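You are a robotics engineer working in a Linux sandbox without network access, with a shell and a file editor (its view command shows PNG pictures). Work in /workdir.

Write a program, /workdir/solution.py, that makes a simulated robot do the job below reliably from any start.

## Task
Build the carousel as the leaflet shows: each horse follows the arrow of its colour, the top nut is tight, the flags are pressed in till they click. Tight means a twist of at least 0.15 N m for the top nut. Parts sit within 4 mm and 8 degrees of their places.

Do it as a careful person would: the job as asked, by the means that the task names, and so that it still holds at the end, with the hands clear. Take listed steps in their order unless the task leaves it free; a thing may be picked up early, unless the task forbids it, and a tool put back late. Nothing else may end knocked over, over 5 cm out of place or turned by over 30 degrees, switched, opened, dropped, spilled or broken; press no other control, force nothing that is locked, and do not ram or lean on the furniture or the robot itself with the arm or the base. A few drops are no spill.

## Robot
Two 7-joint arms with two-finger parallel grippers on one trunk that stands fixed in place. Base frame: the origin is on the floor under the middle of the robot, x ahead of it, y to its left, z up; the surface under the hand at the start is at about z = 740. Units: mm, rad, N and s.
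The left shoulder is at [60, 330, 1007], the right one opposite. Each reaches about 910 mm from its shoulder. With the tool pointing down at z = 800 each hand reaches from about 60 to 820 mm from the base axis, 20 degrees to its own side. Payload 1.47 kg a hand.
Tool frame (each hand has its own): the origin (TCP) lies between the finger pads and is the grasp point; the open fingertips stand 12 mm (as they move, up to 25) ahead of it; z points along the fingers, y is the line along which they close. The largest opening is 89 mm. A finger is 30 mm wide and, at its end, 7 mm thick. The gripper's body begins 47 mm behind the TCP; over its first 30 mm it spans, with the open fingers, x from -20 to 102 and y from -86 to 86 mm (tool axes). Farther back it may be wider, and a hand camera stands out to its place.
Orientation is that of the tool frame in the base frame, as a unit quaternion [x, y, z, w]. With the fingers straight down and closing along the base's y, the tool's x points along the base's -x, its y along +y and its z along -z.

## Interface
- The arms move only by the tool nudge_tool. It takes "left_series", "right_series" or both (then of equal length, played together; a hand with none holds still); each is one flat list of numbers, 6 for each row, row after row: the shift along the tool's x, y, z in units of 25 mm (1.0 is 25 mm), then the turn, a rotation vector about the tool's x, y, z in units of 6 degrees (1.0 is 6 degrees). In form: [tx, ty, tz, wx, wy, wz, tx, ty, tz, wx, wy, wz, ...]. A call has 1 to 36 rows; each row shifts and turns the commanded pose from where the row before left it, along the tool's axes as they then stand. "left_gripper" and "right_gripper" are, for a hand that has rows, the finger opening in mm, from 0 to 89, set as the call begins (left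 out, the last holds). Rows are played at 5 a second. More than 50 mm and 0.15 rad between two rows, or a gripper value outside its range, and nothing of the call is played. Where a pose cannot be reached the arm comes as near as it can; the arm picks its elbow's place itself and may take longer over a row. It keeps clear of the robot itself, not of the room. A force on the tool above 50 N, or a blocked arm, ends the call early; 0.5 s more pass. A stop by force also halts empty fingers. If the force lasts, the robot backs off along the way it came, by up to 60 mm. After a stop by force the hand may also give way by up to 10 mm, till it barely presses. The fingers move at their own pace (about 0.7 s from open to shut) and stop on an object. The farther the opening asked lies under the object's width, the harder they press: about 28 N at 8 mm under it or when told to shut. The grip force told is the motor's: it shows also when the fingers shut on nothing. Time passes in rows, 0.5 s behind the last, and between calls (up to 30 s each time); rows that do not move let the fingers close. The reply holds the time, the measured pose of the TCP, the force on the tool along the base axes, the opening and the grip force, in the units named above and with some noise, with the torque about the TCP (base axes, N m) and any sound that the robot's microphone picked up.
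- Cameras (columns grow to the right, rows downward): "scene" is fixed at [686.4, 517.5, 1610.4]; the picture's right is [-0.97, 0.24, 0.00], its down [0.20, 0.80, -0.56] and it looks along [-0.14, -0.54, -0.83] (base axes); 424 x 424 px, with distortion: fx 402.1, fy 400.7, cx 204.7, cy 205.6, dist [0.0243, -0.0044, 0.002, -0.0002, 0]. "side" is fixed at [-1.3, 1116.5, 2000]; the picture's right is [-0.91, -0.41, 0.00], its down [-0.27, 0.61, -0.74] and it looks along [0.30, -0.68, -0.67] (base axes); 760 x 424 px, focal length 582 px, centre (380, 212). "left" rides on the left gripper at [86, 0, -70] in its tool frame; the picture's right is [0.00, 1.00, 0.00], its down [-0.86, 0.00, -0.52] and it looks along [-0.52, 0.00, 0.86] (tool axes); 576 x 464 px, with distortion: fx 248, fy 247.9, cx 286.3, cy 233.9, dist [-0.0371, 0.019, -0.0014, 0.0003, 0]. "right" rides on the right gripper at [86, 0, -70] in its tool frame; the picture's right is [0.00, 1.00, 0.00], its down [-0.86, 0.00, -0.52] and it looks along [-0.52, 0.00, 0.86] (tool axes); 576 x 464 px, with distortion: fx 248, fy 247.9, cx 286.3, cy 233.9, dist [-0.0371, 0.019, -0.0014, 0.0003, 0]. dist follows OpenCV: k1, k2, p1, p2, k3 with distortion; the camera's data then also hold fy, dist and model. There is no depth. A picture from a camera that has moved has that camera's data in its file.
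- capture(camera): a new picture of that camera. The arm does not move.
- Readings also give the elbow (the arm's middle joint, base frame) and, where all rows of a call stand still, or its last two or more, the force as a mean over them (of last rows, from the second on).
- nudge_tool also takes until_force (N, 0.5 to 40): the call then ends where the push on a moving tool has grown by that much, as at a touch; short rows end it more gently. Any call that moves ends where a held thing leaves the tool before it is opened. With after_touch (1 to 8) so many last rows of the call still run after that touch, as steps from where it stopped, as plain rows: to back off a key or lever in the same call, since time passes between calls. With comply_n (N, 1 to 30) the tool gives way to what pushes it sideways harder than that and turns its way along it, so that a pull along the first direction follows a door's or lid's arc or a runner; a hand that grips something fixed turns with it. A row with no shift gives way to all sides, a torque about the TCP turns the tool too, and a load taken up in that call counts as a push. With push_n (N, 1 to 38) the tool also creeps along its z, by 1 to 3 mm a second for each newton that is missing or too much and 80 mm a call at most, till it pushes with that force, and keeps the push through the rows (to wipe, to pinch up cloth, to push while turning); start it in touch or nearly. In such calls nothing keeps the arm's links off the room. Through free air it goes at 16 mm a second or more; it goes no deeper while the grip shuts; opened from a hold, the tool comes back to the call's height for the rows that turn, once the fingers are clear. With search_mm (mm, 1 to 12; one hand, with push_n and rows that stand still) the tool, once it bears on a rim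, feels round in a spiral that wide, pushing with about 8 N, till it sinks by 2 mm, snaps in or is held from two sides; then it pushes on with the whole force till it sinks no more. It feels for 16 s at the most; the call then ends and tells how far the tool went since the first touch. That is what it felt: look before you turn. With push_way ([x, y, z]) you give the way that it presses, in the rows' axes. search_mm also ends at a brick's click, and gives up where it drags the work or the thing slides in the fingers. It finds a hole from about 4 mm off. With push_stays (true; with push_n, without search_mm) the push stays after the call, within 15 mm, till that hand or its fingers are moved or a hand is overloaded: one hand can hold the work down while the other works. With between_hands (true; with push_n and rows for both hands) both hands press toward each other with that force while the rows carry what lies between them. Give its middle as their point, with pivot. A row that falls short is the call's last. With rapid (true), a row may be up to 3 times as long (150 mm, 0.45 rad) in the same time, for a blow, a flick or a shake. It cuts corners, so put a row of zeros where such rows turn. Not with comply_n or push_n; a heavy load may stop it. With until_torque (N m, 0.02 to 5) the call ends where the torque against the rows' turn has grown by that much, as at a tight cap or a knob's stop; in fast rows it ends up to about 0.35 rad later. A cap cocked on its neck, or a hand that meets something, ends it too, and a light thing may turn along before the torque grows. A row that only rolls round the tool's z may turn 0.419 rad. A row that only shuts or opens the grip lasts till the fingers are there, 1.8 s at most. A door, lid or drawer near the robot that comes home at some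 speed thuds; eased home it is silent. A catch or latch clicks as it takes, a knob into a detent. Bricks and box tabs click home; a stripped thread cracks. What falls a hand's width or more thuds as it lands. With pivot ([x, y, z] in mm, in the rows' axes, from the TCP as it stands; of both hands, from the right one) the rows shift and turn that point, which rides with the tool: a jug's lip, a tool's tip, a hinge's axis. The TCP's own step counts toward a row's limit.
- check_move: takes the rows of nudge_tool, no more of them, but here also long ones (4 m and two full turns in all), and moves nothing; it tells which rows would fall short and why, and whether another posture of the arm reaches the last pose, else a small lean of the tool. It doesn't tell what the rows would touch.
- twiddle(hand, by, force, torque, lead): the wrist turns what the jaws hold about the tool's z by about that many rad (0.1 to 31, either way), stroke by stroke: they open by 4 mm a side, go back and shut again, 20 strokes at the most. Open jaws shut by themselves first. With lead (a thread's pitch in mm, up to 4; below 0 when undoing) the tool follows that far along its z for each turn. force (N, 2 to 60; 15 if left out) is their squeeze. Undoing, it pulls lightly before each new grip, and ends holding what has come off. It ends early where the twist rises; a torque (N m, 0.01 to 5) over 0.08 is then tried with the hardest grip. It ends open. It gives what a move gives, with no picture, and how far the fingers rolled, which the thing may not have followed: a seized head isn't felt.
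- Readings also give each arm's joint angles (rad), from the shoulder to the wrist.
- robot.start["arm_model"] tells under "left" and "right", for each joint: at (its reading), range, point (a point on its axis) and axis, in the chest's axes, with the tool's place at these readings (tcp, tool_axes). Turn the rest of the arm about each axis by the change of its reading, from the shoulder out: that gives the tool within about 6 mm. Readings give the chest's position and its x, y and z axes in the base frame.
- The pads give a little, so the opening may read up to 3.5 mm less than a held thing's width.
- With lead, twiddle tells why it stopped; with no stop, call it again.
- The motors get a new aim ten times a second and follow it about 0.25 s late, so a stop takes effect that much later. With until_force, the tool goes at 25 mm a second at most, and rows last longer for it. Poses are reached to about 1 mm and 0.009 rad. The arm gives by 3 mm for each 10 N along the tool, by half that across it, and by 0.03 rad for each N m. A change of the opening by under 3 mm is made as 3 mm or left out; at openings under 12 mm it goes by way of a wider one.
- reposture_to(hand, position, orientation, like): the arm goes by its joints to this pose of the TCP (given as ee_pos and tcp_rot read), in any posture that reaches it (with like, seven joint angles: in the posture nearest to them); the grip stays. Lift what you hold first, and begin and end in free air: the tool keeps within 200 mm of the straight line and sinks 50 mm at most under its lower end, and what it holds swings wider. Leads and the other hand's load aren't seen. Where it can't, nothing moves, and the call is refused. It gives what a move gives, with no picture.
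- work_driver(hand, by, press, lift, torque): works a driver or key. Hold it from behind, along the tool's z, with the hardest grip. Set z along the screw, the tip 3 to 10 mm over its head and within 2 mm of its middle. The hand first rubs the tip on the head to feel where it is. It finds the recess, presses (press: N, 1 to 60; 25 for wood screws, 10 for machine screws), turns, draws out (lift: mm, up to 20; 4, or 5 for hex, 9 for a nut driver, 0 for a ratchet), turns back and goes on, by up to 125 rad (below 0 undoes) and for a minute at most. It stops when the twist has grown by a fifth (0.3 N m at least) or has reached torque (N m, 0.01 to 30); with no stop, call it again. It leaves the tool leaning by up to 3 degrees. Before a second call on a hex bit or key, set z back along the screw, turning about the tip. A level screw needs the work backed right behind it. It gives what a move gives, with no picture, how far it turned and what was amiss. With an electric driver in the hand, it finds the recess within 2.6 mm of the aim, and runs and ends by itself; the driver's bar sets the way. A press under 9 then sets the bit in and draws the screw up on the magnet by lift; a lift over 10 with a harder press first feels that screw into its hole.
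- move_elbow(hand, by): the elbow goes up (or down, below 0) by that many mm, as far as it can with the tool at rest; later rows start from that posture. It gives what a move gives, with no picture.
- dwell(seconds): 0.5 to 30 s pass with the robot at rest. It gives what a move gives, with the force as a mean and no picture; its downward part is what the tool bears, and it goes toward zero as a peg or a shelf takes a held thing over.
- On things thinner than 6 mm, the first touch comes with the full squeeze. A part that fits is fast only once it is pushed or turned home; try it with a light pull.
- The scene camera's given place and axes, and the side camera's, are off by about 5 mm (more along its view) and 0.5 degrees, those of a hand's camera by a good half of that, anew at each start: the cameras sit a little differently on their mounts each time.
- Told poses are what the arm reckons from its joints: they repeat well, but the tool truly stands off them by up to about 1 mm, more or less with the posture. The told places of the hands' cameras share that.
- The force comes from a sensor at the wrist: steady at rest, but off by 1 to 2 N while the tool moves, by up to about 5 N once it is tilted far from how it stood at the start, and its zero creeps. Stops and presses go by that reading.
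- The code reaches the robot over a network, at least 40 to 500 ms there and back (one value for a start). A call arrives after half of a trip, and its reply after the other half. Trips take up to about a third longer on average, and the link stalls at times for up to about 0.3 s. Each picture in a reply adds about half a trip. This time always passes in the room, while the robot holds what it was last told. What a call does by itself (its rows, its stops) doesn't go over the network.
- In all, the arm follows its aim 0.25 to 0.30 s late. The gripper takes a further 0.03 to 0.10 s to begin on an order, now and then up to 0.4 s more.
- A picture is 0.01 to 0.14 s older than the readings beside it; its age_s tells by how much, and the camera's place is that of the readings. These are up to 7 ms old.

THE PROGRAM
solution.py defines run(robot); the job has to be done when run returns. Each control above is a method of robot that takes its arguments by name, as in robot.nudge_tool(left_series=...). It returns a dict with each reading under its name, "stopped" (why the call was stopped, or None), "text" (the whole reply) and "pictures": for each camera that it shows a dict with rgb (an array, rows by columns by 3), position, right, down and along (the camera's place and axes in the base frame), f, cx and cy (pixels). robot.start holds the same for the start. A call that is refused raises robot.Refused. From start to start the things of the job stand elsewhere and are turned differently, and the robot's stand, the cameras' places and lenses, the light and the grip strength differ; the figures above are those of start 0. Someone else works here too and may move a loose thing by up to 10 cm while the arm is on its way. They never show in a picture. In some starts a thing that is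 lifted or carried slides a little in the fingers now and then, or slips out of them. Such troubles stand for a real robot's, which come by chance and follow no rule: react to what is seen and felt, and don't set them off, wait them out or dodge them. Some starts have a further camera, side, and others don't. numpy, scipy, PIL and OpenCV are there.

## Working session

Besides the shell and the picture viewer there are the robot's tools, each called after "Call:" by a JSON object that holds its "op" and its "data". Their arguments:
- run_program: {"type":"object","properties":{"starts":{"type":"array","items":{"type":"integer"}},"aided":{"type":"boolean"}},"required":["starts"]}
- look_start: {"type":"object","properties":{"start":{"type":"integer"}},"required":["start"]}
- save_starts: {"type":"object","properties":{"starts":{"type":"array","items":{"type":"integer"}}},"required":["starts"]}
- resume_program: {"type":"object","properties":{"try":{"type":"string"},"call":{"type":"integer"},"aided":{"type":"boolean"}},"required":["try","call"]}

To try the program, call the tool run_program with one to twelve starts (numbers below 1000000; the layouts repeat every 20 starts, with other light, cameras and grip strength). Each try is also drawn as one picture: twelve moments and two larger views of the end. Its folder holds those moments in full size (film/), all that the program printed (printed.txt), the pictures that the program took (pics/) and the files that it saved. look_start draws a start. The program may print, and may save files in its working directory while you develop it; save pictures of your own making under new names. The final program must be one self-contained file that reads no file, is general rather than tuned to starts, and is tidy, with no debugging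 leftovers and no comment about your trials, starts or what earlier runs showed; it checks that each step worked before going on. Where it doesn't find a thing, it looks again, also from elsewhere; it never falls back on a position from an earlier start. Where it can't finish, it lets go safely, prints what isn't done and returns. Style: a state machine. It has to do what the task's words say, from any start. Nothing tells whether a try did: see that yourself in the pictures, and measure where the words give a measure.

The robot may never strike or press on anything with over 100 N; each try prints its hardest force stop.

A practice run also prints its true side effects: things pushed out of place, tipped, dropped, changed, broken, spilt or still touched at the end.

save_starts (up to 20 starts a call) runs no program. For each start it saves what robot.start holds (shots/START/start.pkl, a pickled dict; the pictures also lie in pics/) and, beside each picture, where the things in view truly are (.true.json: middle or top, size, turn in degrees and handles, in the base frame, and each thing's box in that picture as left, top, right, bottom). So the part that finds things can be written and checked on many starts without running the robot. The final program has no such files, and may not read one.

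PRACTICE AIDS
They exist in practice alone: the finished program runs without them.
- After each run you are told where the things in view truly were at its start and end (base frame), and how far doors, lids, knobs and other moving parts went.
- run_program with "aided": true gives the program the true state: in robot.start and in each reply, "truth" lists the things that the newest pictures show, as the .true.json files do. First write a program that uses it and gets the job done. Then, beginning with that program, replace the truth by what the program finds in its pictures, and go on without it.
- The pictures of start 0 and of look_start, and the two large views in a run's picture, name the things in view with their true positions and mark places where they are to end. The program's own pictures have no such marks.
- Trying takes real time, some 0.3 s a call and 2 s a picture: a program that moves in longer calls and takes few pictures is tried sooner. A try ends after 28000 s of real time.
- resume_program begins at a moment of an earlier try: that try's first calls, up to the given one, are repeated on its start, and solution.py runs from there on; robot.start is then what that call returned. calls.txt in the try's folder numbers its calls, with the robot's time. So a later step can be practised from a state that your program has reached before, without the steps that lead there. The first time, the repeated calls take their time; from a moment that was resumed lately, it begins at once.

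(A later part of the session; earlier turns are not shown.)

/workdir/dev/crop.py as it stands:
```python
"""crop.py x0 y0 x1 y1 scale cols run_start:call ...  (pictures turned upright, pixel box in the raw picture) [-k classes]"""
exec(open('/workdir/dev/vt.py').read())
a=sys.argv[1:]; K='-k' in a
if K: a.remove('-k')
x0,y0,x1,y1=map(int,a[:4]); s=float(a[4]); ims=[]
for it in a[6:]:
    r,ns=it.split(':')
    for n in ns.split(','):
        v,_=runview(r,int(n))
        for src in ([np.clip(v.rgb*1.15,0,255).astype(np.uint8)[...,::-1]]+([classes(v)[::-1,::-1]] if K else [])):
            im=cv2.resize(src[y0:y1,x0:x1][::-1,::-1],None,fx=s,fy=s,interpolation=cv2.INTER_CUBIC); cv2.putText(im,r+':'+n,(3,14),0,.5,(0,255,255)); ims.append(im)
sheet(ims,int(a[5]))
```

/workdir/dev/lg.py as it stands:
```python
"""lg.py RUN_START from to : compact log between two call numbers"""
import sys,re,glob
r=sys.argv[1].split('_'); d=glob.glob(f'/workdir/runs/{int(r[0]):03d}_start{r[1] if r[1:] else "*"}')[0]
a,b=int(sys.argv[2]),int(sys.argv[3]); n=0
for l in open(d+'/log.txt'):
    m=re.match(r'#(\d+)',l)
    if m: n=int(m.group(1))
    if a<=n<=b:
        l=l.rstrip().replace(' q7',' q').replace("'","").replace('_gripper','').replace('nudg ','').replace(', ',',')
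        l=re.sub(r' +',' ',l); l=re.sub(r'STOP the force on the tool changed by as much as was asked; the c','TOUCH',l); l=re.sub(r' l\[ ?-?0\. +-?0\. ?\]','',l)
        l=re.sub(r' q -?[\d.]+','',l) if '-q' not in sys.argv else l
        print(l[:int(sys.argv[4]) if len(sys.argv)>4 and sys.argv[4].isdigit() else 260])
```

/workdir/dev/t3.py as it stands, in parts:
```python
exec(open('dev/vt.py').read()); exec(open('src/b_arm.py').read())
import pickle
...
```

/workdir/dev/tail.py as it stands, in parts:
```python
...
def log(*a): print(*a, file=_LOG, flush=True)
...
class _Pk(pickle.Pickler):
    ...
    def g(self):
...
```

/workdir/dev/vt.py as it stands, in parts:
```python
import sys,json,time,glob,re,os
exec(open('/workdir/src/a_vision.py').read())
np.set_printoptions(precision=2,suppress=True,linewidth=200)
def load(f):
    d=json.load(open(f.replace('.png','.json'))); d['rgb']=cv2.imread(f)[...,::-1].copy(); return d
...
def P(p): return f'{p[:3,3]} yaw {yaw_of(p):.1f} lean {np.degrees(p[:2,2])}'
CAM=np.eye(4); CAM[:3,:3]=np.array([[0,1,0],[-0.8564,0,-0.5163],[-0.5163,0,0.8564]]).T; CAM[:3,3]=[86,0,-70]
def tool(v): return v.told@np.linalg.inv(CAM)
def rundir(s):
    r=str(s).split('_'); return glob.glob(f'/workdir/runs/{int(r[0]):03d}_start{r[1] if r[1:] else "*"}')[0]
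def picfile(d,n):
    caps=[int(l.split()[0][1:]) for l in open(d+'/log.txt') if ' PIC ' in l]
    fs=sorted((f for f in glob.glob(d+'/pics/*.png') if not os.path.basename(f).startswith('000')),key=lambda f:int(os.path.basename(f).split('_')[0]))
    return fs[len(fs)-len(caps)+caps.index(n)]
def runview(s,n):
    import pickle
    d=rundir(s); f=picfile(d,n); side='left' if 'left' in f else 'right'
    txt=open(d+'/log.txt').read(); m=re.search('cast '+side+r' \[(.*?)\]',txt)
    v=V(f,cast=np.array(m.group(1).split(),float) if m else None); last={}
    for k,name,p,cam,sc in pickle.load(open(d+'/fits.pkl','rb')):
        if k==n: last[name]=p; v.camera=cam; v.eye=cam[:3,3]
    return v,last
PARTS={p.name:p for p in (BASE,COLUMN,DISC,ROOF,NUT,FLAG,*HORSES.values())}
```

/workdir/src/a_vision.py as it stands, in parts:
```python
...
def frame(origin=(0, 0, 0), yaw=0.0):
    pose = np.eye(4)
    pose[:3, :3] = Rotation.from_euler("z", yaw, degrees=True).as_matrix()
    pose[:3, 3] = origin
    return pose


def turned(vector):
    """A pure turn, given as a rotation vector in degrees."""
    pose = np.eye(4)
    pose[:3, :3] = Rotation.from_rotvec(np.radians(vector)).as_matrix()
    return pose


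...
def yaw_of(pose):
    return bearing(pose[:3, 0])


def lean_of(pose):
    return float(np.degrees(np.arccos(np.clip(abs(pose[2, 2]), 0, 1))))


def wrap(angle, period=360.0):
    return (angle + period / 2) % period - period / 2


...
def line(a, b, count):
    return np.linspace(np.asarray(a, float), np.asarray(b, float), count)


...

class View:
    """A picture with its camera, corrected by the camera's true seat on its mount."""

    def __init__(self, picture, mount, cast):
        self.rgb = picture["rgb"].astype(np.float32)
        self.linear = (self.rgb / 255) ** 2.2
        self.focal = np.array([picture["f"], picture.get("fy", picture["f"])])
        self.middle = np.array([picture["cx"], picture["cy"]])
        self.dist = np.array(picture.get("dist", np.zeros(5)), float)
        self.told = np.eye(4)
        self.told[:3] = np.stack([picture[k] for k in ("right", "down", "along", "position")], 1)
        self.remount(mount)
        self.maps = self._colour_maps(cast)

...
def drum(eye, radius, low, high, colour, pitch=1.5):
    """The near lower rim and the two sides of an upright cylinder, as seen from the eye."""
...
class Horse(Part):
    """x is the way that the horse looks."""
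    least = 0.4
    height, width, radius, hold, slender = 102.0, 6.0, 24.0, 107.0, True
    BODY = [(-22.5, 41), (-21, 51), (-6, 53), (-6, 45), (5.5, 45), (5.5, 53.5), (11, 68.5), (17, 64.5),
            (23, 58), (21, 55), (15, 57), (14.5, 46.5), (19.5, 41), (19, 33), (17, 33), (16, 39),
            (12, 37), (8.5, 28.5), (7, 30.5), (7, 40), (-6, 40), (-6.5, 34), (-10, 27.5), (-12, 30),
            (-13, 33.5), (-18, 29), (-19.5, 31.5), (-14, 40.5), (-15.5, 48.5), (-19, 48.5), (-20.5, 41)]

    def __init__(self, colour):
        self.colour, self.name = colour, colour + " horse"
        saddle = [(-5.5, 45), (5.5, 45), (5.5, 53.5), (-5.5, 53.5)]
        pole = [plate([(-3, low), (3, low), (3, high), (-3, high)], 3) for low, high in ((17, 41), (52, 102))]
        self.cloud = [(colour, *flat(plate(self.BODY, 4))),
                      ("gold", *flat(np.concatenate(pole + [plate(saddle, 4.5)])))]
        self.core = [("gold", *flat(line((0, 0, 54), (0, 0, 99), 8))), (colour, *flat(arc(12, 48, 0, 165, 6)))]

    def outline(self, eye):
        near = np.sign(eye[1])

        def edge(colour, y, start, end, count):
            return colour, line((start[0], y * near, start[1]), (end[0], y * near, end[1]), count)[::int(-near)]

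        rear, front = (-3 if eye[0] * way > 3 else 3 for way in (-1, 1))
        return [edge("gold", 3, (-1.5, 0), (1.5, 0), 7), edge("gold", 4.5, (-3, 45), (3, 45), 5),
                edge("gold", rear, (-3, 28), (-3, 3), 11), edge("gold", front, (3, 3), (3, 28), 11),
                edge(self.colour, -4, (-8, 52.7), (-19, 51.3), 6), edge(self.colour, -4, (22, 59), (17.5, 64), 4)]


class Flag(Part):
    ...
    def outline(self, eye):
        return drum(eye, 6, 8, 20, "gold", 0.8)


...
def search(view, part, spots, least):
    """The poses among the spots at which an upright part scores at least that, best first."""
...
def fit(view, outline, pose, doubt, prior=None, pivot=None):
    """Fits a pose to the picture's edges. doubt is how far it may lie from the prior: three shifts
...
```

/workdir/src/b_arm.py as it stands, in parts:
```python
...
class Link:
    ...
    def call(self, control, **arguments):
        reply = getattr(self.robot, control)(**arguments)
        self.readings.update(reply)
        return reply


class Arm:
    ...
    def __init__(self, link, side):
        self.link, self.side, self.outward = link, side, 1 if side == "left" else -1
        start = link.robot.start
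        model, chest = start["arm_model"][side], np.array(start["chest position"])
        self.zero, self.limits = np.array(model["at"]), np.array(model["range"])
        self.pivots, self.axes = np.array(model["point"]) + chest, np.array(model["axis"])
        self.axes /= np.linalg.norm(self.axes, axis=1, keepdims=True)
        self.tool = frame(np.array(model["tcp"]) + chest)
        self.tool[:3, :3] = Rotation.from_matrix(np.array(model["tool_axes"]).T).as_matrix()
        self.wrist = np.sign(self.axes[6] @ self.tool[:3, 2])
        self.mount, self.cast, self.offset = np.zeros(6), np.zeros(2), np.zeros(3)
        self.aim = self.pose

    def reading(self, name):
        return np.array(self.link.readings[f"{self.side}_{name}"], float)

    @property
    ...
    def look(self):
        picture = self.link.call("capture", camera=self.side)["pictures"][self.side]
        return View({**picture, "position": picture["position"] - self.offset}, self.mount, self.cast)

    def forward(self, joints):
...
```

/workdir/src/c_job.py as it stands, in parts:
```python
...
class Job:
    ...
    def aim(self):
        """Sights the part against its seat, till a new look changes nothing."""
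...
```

View /workdir/v/a.png

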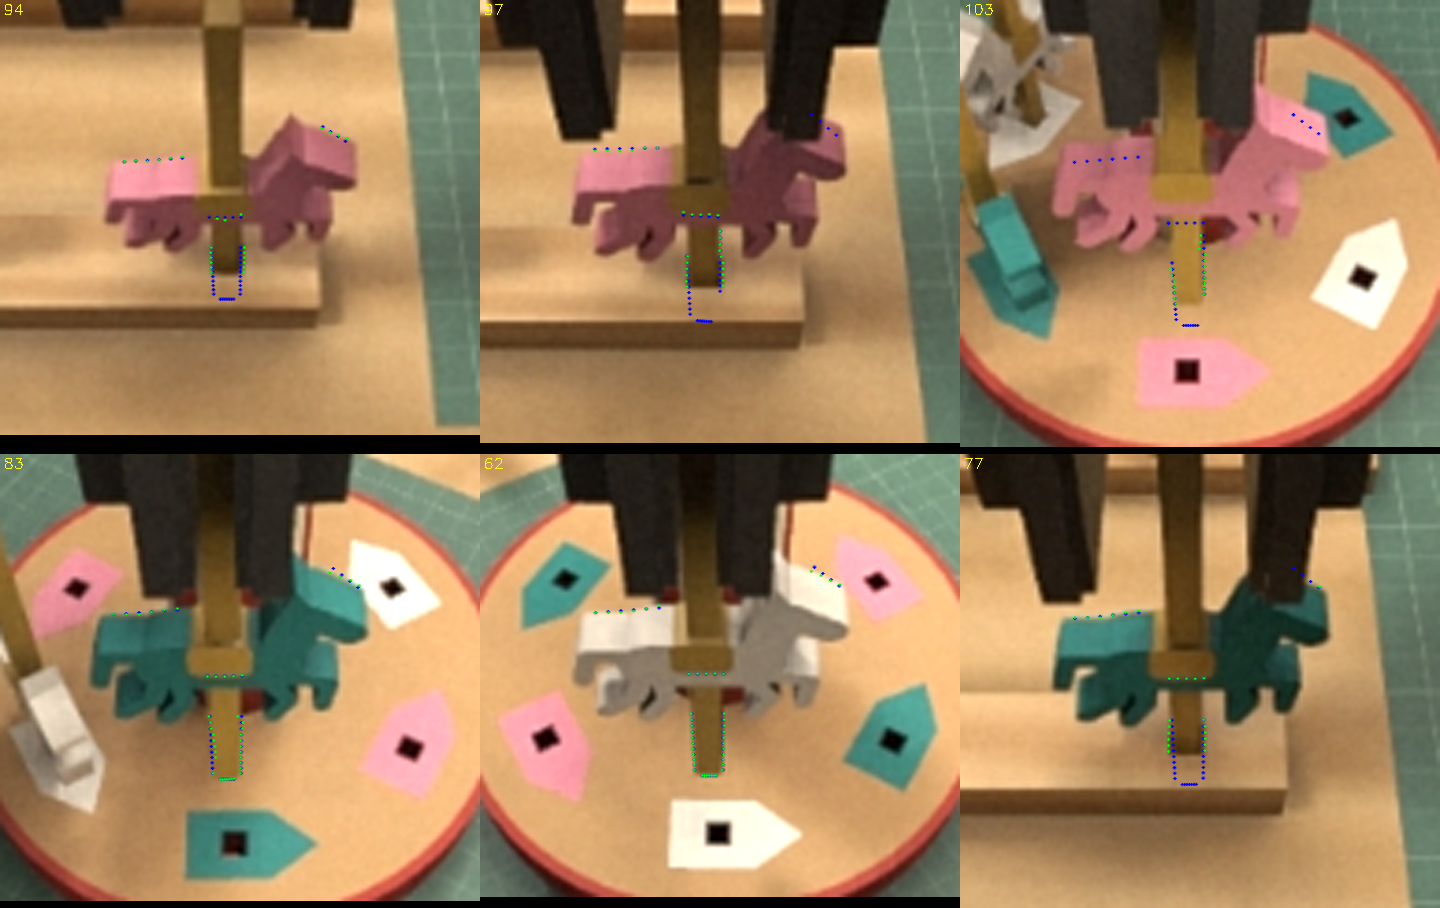

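```bash
cd /workdir && grep "cast left" runs/015_start4/log.txt; python3 - <<'EOF'
exec(open('/workdir/dev/vt.py').read())
for n in (62,77,83,97,103,110,112):
    v,last=runview('15_4',n); f=picfile(rundir('15_4'),n); j=json.load(open(f.replace('.png','.json')))
    T=tool(v); print(n,f[-14:],P(T),j.get('age_s'), 'cam-told',(np.linalg.inv(v.told)@v.camera)[:3,3], [P(p) for k,p in last.items() if 'horse' in k])
EOF
python3 dev/lg.py 15_4 80 85 | grep -v "^ T"; python3 dev/crop.py 246 185 326 335 3.2 5 15_4:97,103,77,83,62
```

```text
    cast left [0.02 0.01] mount [-2.98 -0.37 -2.89 -0.05 -0.13  0.11] offset [ 0.23  1.53 -0.59]
62 s/079_left.png [569.25 -23.34 908.22] yaw -119.7 lean [-0.02 -0.06] 0.048 cam-told [-3.54 -1.31 -4.14] ['[570.13 -23.09 802.19] yaw -29.7 lean [-0.37 -0.97]']
77 s/096_left.png [564.58 177.34 855.97] yaw -180.0 lean [-0.02  0.17] 0.041 cam-told [-4.51 -0.27 -3.51] ['[566.21 174.81 749.3 ] yaw -89.3 lean [0. 0.]']
83 s/103_left.png [621.63 -24.01 908.15] yaw -60.3 lean [-0.02  0.26] 0.045 cam-told [-2.02 -1.11 -4.02] ['[620.23 -22.98 801.58] yaw 29.8 lean [ 0.66 -0.82]']
97 s/119_left.png [478.92 177.14 856.03] yaw 180.0 lean [0.02 0.04] 0.032 cam-told [-4.51 -0.27 -3.51] ['[480.47 174.84 749.3 ] yaw -94.1 lean [0. 0.]']
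103 s/127_left.png [648.52  21.94 908.33] yaw -0.0 lean [-0.15  0.14] 0.019 cam-told [-1.45  0.13 -3.27] ['[649.73  21.09 801.41] yaw 90.0 lean [ 0.14 -0.48]']
110 s/135_left.png [651.64  23.8  901.82] yaw -0.5 lean [-0.22 -0.16] 0.021 cam-told [-1.45  0.11 -3.27] ['[652.45  22.2  794.3 ] yaw 89.6 lean [0.23 0.09]']
112 s/137_left.png [649.02  21.47 908.62] yaw 0.0 lean [-0.15 -0.65] 0.027 cam-told [-1.45  0.12 -3.26] ['[649.32  18.73 802.1 ] yaw 90.1 lean [0.1  0.33]']
#80 190.7 l n3 [566.2,176.2,974.9] b-180.0 [ 0.1 -0.1] F [0.3,-0.4,0.3] Mz 0.0 op 5.9
#81 195.1 l n16 [623.9,-24.0,975.0] b-60.3 [-0.1 -0.1] F [0.2,0.2,0.4] Mz 0.01 op 5.9
#82 196.7 l n3 {left: 0.0} [623.3,-24.8,908.3] b-60.3 [-0.1 -0.1] F [-0.5,-0.2,0.5] Mz 0.0 op 5.9
== AIM after #82 teal horse 14
#83 PIC left
 fit base 182 [597.36 19.86 768.3 ] y-0.2 d [0.1 0.09 0. ]
 fit teal horse 34 [620.23 -22.98 801.58] y29.8 l[ 0.66 -0.82] d [-3.02 3.3 0.07]
#84 198.8 l n1 [625.8,-25.7,907.9] b-60.2 [-0.8 0.7] F [-0.2,-0.5,0.1] Mz 0.0 op 5.9
#85 PIC left
 fit base 182 [597.11 20.22 768.3 ] y-0.2 d [-0.25 0.37 0. ]
 fit teal horse 29 [623.68 -25.23 801.12] y29.8 l[ 0.05 -0.13] d [-0.4 0.18 0. ]
== INSERT after #85 teal horse 14
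```

View /workdir/v/a.png

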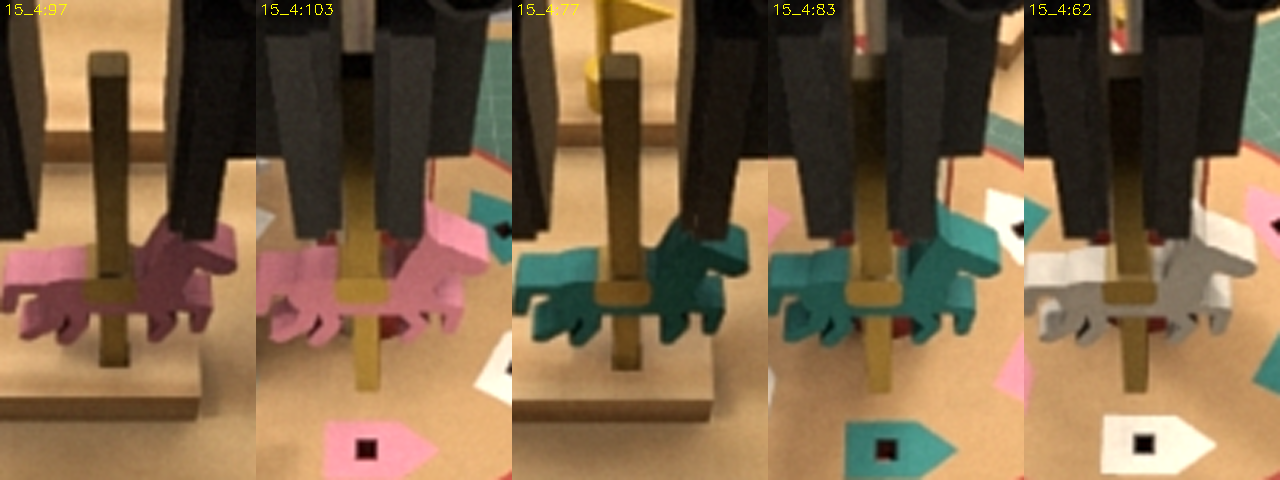

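```bash
cd /workdir && cat > dev/d2.py <<'EOF'
exec(open('/workdir/dev/vt.py').read())
for r in sys.argv[1:]:
    d=rundir(r); pos={}; D={'l':[],'r':[]}
    caps=[]; 
    for l in open(d+'/log.txt'):
        m=re.match(r'#(\d+) [\d.]+ \w+ (\w) n\d+ (\{.*?\})? ?\[(.*?)\] b(\S+) \[(.*?)\]',l)
        if m: pos[m.group(2)]=(np.array(m.group(4).split(','),float),float(m.group(5)),np.array(m.group(6).split(),float))
        m=re.match(r'#(\d+) PIC (\w)',l)
        if m: caps.append((int(m.group(1)),m.group(2),pos[m.group(2)]))
    fs=sorted((f for f in glob.glob(d+'/pics/*.json') if not os.path.basename(f).startswith('000') and 'true' not in f),key=lambda f:int(os.path.basename(f).split('_')[0]))
    for f,(n,h,(p,b,ln)) in zip(fs[-len(caps):],caps):
        j=json.load(open(f)); told=np.eye(4); told[:3]=np.stack([j[k] for k in ("right","down","along","position")],1)
        T=told@np.linalg.inv(CAM)
        if lean_of(T)<3: D[h].append((T,p,b,ln))
    for h in 'lr':
        if len(D[h])<6: continue
        A=np.concatenate([np.c_[np.eye(2),T[:2,:2]] for T,*_ in D[h]]); y=np.concatenate([(T[:3,3]-p)[:2] for T,p,*_ in D[h]])
        x=np.linalg.lstsq(A,y,rcond=None)[0]
        y2=np.concatenate([np.degrees(-T[:2,2])-ln for T,p,b,ln in D[h]]); x2=np.linalg.lstsq(A,y2,rcond=None)[0]
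        print(r,h,len(D[h]),'base',x[:2],'tool',x[2:],'dz %.2f'%np.mean([(T[:3,3]-p)[2] for T,p,*_ in D[h]]),'res %.2f'%np.std(A@x-y),'| lean base',x2[:2],'tool',x2[2:],'res %.2f'%np.std(A@x2-y2),'yaw %.2f'%np.mean([wrap(yaw_of(T)-b) for T,p,b,_ in D[h]]))
EOF
python3 dev/d2.py 15_0 15_1 15_2 15_3 15_4 15_5; cat runs/015_start4/pics/127_left.json | tr -d ' \n'; grep "cast " runs/015_start*/log.txt | cut -c6-140
```

```text
15_0 l 62 base [-0.89  1.27] tool [ 0.25 -0.2 ] dz 0.12 res 0.26 | lean base [-0.03  0.  ] tool [ 0.06 -0.01] res 0.06 yaw -0.09
15_0 r 11 base [-0.58  0.08] tool [ 0.13 -0.02] dz -0.53 res 0.18 | lean base [-0.03 -0.01] tool [ 0.04 -0.  ] res 0.04 yaw -0.09
15_1 l 36 base [-0.51  1.41] tool [ 0.16 -0.03] dz -0.15 res 0.25 | lean base [-0.02 -0.04] tool [ 0.06 -0.01] res 0.05 yaw -0.05
15_1 r 24 base [-0.37  0.32] tool [ 0.14 -0.17] dz -0.58 res 0.28 | lean base [-0.02 -0.08] tool [0.06 0.  ] res 0.04 yaw -0.05
15_2 l 59 base [-0.04  1.74] tool [ 0.21 -0.03] dz 0.01 res 0.22 | lean base [ 0.   -0.08] tool [ 0.05 -0.01] res 0.06 yaw 0.02
15_2 r 24 base [-0.38  0.7 ] tool [ 0.07 -0.07] dz -0.63 res 0.26 | lean base [-0.   -0.12] tool [0.08 0.02] res 0.05 yaw -0.01
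15_3 l 89 base [-1.02  1.72] tool [ 0.14 -0.03] dz -0.18 res 0.25 | lean base [-0.01 -0.07] tool [ 0.07 -0.  ] res 0.06 yaw -0.05
15_3 r 29 base [-0.53  0.31] tool [ 0.19 -0.18] dz -0.68 res 0.23 | lean base [-0.04 -0.05] tool [0.06 0.  ] res 0.05 yaw -0.06
15_4 l 29 base [-1.74  0.8 ] tool [0.27 0.12] dz 0.08 res 0.27 | lean base [ 0.04 -0.06] tool [ 0.08 -0.02] res 0.05 yaw 0.00
15_4 r 9 base [-0.55 -0.07] tool [ 0.09 -0.13] dz -0.59 res 0.24 | lean base [ 0.05 -0.11] tool [0.12 0.02] res 0.05 yaw -0.00
15_5 l 81 base [1.17 0.33] tool [ 0.24 -0.15] dz -0.01 res 0.26 | lean base [ 0.02 -0.01] tool [ 0.06 -0.  ] res 0.06 yaw -0.08
15_5 r 28 base [0.25 0.37] tool [ 0.2  -0.13] dz -0.34 res 0.25 | lean base [ 0.05 -0.03] tool [0.07 0.  ] res 0.06 yaw -0.07
{"position":[734.7,21.7,978.1],"right":[-0.0009,-1.0,-0.0024],"down":[-0.855,-0.0005,0.5185],"along":[-0.5185,0.0025,-0.855],"f":248.0,"cx":286.3,"cy":233.9,"fy":247.9,"dist":[-0.0371,0.019,-0.0014,0.0003,0],"model":"radial","age_s":0.019}015_start0/log.txt:    cast right [0. 0.] mount [ 0.41 -0.55 -2.24  0.07  0.09  0.01] offset [0. 0. 0.]
015_start0/log.txt:    cast left [-0.02  0.01] mount [ 2.12 -0.9   0.18 -0.28 -0.02  0.15] offset [0.08 1.12 1.54]
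015_start1/log.txt:    cast right [-0.03  0.02] mount [-2.4  -0.16  0.86 -0.01  0.29 -0.28] offset [0. 0. 0.]
015_start1/log.txt:    cast left [-0.04  0.01] mount [-0.69  2.76 -5.43 -0.11  0.19  0.11] offset [-0.4   0.34  1.66]
015_start2/log.txt:    cast right [ 0.02 -0.03] mount [ 0.22  0.43 -2.51 -0.24  0.11  0.13] offset [0. 0. 0.]
015_start2/log.txt:    cast left [-0.01 -0.01] mount [-1.67 -2.11 -3.33 -0.01  0.56 -0.5 ] offset [0.66 1.78 2.22]
015_start3/log.txt:    cast right [-0.04  0.03] mount [-0.89  3.45  5.84 -0.26  0.14 -0.21] offset [0. 0. 0.]
015_start3/log.txt:    cast left [-0.03  0.03] mount [ 1.06 -0.83 -3.96  0.04  0.03  0.07] offset [0.49 2.48 0.78]
015_start4/log.txt:    cast right [-0.02  0.03] mount [ 1.35  1.5  -0.69 -0.27 -0.    0.08] offset [0. 0. 0.]
015_start4/log.txt:    cast left [0.02 0.01] mount [-2.98 -0.37 -2.89 -0.05 -0.13  0.11] offset [ 0.23  1.53 -0.59]
015_start5/log.txt:    cast right [0.01 0.02] mount [-2.33  1.18  0.71 -0.27  0.3   0.26] offset [0. 0. 0.]
015_start5/log.txt:    cast left [-0.01  0.02] mount [-1.47 -0.59 -2.71 -0.04 -0.09 -0.18] offset [ 0.53 -0.83 -0.09]
```

```bash
cd /workdir && python3 - <<'EOF'
s=open('src/a_vision.py').read()
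s=s.replace('''class View:
    """A picture with its camera, corrected by the camera's true seat on its mount."""
''','''def camera_axes(picture):
    return np.stack([picture[name] for name in ("right", "down", "along")], 1)


class View:
    """A picture with its camera, corrected by the camera's true seat on its mount."""
''')
s=s.replace('''        self.told = np.eye(4)
        self.told[:3] = np.stack([picture[k] for k in ("right", "down", "along", "position")], 1)
''','''        self.told = frame(picture["position"])
        self.told[:3, :3] = camera_axes(picture)
''')
s=s.replace("height, width, radius, hold, slender = 102.0, 6.0, 24.0, 107.0, True","height, width, radius, hold, slender = 102.0, 6.0, 24.0, 99.0, True")
s=s.replace('''        return drum(eye, 6, 8, 20, "gold", 0.8)
''','''        curves = drum(eye, 6, 8, 20, "gold", 0.8) + drum(eye, 2.5, 0, 5, "gold", 0.8)[:1]
        if abs(eye[1]) > abs(eye[0]):
            low, tip, high = ((x, 0, z) for x, z in self.PENNANT[::int(-np.sign(eye[1]))])
            curves += [("gold", line(start, end, 14)[2:-2]) for start, end in ((low, tip), (tip, high))]
            curves += drum(eye, 2, 23, 45, "gold")[1:]
        return curves
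''')
open('src/a_vision.py','w').write(s)

s=open('src/b_arm.py').read()
s=s.replace('''        self.aim = self.pose

    def reading''','''        self.aim = self.pose
        picture = start["pictures"][side]
        self.lever = (picture["position"] - self.aim[:3, 3]) @ camera_axes(picture)

    def reading''')
s=s.replace('''        picture = self.link.call("capture", camera=self.side)["pictures"][self.side]
        return View({**picture, "position": picture["position"] - self.offset}, self.mount, self.cast)
''','''        """A new view. The camera is placed by the tool's readings, so that the two always agree."""
        picture = self.link.call("capture", camera=self.side)["pictures"][self.side]
        position = self.pose[:3, 3] + camera_axes(picture) @ self.lever
        return View({**picture, "position": position}, self.mount, self.cast)
''')
open('src/b_arm.py','w').write(s)
EOF
cat > dev/d3.py <<'EOF'
exec(open('/workdir/dev/vt.py').read())
import pickle
FINGERS=24.7
def measure(view,part,tool,grip):
    pinch=tool@frame((0,0,FINGERS-12)); fits=[]
    for slide in range(0,24,4):
        for swing in ((0,-2.5,2.5,-5,5) if part.slender else (0,)):
            guess=pinch@turned((0,swing,0))@frame((0,0,slide))@np.linalg.inv(pinch)@tool@grip
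            doubt=(1,1,2 if slide else 0.3,0.8,0.8,0.5 if part.slender else 3*bool(part.period))
            pose,count=fit(view,part.outline,guess,doubt,pivot=pinch[:3,3]); fits.append((count,slide,swing,pose))
    return fits
for s in sys.argv[2:]:
    d=rundir(s); F=pickle.load(open(d+'/fits.pkl','rb')); txt=open(d+'/log.txt').read()
    for cn,name in re.findall(r'== CARRY after #(\d+) (.*) \d+',txt):
        cn=int(cn)
        if not re.search(sys.argv[1],name): continue
        a=[(k,p,cam) for k,nm,p,cam,n in F if nm==name and k<cn][-1]
        nxt=min([int(x) for x in re.findall(r'== RELEASE after #(\d+)',txt) if int(x)>cn]+[9999])
        ks=sorted({k for k,nm,*_ in F if nm==name and cn<k<nxt})[:int(os.environ.get('N',1))]
        for k in ks:
            v,_=runview(s,k); T0=a[2]@np.linalg.inv(CAM); T=v.camera@np.linalg.inv(CAM); g=np.linalg.inv(T0)@a[1]
            b=[(p,cam) for kk,nm,p,cam,n in F if nm==name and kk==ks[0]][-1]; gb=np.linalg.inv(b[1]@np.linalg.inv(CAM))@b[0]; g[1,3]=gb[1,3]
            if PARTS[name].slender: g[:3,:3]=g[:3,:3]@frame(yaw=wrap(yaw_of(g),90))[:3,:3]
            t=time.time(); fits=measure(v,PARTS[name],T,g); t=time.time()-t
            o=sorted(fits,key=lambda f:-f[0]); out=f'{s} #{k} {name[:10]:10s} first {fits[0][0]:3d} |'; shown=[]
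            for c,sl,sw,p in o:
                q=np.linalg.inv(T)@p; dd=(q-g)[:3,3]
                if all(np.linalg.norm(dd-e)>2 for e in shown) and len(shown)<3:
                    shown.append(dd); out+=f' {c} x{dd[0]:.1f} z{dd[2]:.1f} t{np.degrees(q[0,2]-g[0,2]):.1f} |'
            print(out,f'{t:.1f}s')
EOF
N=1 python3 dev/d3.py horse 15_0 15_1 15_3 15_4; N=4 python3 dev/d3.py pink 15_0 15_4 | tail -9;  python3 dev/d3.py "col|disc|roof|nut" 15_1 15_3
```

```text
15_0 #63 white hors first  21 | 37 x-7.0 z14.9 t4.1 | 34 x-4.1 z12.8 t2.4 | 32 x-8.7 z17.3 t4.4 | 1.3s
15_0 #137 teal horse first  35 | 35 x-0.2 z0.1 t0.6 | 32 x-1.7 z2.5 t0.7 | 26 x2.0 z-0.0 t-1.8 | 1.1s
15_0 #158 pink horse first  35 | 35 x-0.2 z0.1 t0.7 | 35 x-1.3 z2.3 t0.5 | 24 x-9.6 z19.5 t4.9 | 1.0s
15_0 #178 white hors first  33 | 36 x-0.9 z0.0 t1.6 | 36 x-2.0 z2.5 t0.9 | 27 x3.9 z-0.3 t-3.8 | 0.8s
15_0 #209 teal horse first  33 | 33 x-0.5 z0.1 t0.9 | 32 x-1.5 z2.0 t0.6 | 26 x2.0 z-0.1 t-1.9 | 0.9s
15_0 #232 pink horse first  20 | 34 x-9.1 z13.5 t4.7 | 33 x-7.1 z10.4 t4.6 | 32 x-4.4 z9.3 t2.6 | 1.1s
15_1 #61 white hors first  42 | 42 x-1.9 z0.0 t1.0 | 35 x-4.0 z-0.1 t3.5 | 34 x-5.9 z2.3 t3.8 | 0.8s
15_1 #79 teal horse first  34 | 36 x-1.9 z2.3 t0.7 | 34 x-0.8 z0.1 t1.0 | 26 x-11.0 z9.5 t5.3 | 0.9s
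15_1 #98 pink horse first  41 | 41 x-0.4 z0.1 t0.7 | 40 x-1.8 z2.5 t0.7 | 32 x1.9 z-0.1 t-1.8 | 0.9s
15_1 #119 white hors first  41 | 41 x-0.7 z0.0 t0.8 | 39 x-1.9 z2.2 t0.8 | 33 x1.5 z-0.1 t-1.6 | 0.9s
15_1 #140 teal horse first  38 | 38 x-0.6 z0.1 t0.9 | 36 x-1.5 z2.0 t0.6 | 29 x1.9 z-0.1 t-1.8 | 1.1s
15_1 #163 pink horse first  43 | 43 x-0.7 z0.1 t0.6 | 42 x-1.6 z2.0 t0.4 | 32 x-6.4 z4.1 t4.1 | 0.9s
15_3 #61 white hors first  41 | 43 x-1.8 z2.2 t0.6 | 42 x-0.7 z-0.0 t1.2 | 34 x-5.7 z3.5 t4.0 | 1.0s
15_3 #81 teal horse first  39 | 39 x-0.6 z0.0 t0.9 | 38 x-1.8 z2.2 t0.6 | 30 x1.6 z0.0 t-1.7 | 1.0s
15_3 #100 pink horse first  40 | 41 x-0.2 z0.0 t1.0 | 41 x-1.4 z2.4 t0.4 | 32 x2.2 z0.1 t-1.8 | 1.0s
15_3 #120 white hors first  40 | 40 x-0.5 z0.1 t0.8 | 38 x-1.5 z2.1 t0.5 | 31 x1.7 z0.0 t-1.7 | 0.8s
15_3 #141 teal horse first  35 | 35 x-1.7 z-0.0 t0.8 | 30 x-9.2 z5.8 t5.0 | 29 x-7.4 z3.6 t4.5 | 1.0s
15_3 #161 pink horse first  42 | 42 x-1.0 z-0.0 t0.7 | 31 x1.1 z-0.1 t-1.6 | 27 x-6.8 z3.6 t4.3 | 1.0s
15_4 #62 white hors first  39 | 41 x-1.9 z1.6 t0.8 | 33 x-5.1 z2.6 t3.7 | 30 x1.3 z-0.0 t-1.6 | 1.1s
15_4 #83 teal horse first  32 | 34 x-1.8 z2.3 t0.7 | 32 x-0.5 z0.0 t0.6 | 26 x-8.5 z16.3 t4.5 | 1.0s
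15_4 #103 pink horse first  35 | 36 x-1.3 z-0.1 t1.2 | 29 x1.0 z-0.0 t-1.5 | 24 x-4.7 z7.1 t2.6 | 0.8s
15_0 #160 pink horse first  33 | 33 x-0.1 z0.1 t0.7 | 33 x-1.1 z2.1 t0.4 | 25 x-6.2 z4.1 t4.2 | 1.0s
15_0 #232 pink horse first  20 | 34 x-9.1 z13.5 t4.7 | 33 x-7.1 z10.4 t4.6 | 32 x-4.4 z9.3 t2.6 | 1.0s
15_0 #234 pink horse first  27 | 37 x-6.7 z9.8 t4.6 | 35 x-8.7 z13.4 t4.6 | 35 x-9.8 z15.2 t4.7 | 0.8s
15_0 #241 pink horse first  18 | 33 x-5.5 z8.7 t2.7 | 31 x-8.1 z9.8 t4.5 | 30 x-3.2 z6.0 t2.2 | 0.8s
15_0 #243 pink horse first  21 | 36 x-6.2 z8.0 t4.1 | 33 x-4.0 z7.2 t2.3 | 32 x-7.9 z9.9 t4.4 | 0.8s
15_4 #103 pink horse first  35 | 36 x-1.3 z-0.1 t1.2 | 29 x1.0 z-0.0 t-1.5 | 24 x-4.7 z7.1 t2.6 | 1.0s
15_4 #110 pink horse first  26 | 35 x-7.0 z-0.6 t4.6 | 30 x-9.2 z3.5 t4.6 | 26 x-4.0 z-0.2 t1.2 | 0.6s
15_4 #112 pink horse first  26 | 36 x-7.0 z-0.5 t4.5 | 35 x-8.3 z2.1 t4.1 | 26 x-4.0 z-0.2 t1.2 | 0.6s
15_4 #119 pink horse first  18 | 36 x-10.5 z1.6 t5.6 | 35 x-9.2 z-0.8 t5.7 | 24 x-7.0 z-0.4 t3.4 | 0.5s
15_1 #40 column     first  96 | 98 x-0.2 z0.5 t0.4 | 85 x-4.3 z10.3 t1.4 | 76 x-4.1 z14.2 t2.0 | 0.3s
15_1 #183 canopy dis first 146 | 146 x-0.2 z0.4 t0.0 | 29 x-0.3 z6.8 t1.3 | 11 x-0.6 z12.4 t0.1 | 0.8s
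15_1 #202 roof       first 131 | 131 x-0.3 z-0.2 t0.8 | 105 x-0.4 z1.8 t-1.3 | 15 x-1.1 z18.2 t0.4 | 0.3s
15_1 #221 top nut    first  51 | 51 x-0.1 z-0.0 t-0.2 | 12 x-2.5 z5.7 t0.5 | 7 x-1.1 z15.2 t0.2 | 0.1s
15_3 #40 column     first  90 | 94 x-0.7 z2.0 t1.0 | 90 x0.1 z-0.2 t0.2 | 90 x-2.3 z6.6 t2.2 | 0.4s
15_3 #183 canopy dis first 142 | 142 x-0.2 z0.4 t0.0 | 34 x-0.3 z6.3 t1.6 | 14 x0.0 z12.1 t-0.5 | 1.1s
15_3 #208 roof       first 129 | 129 x-0.2 z-0.2 t0.8 | 100 x-0.4 z2.6 t-1.5 | 13 x-1.2 z17.9 t0.4 | 0.3s
15_3 #229 top nut    first  51 | 51 x0.1 z-0.0 t-0.2 | 7 x-1.6 z7.1 t0.3 | 5 x-0.7 z15.1 t0.1 | 0.2s
```

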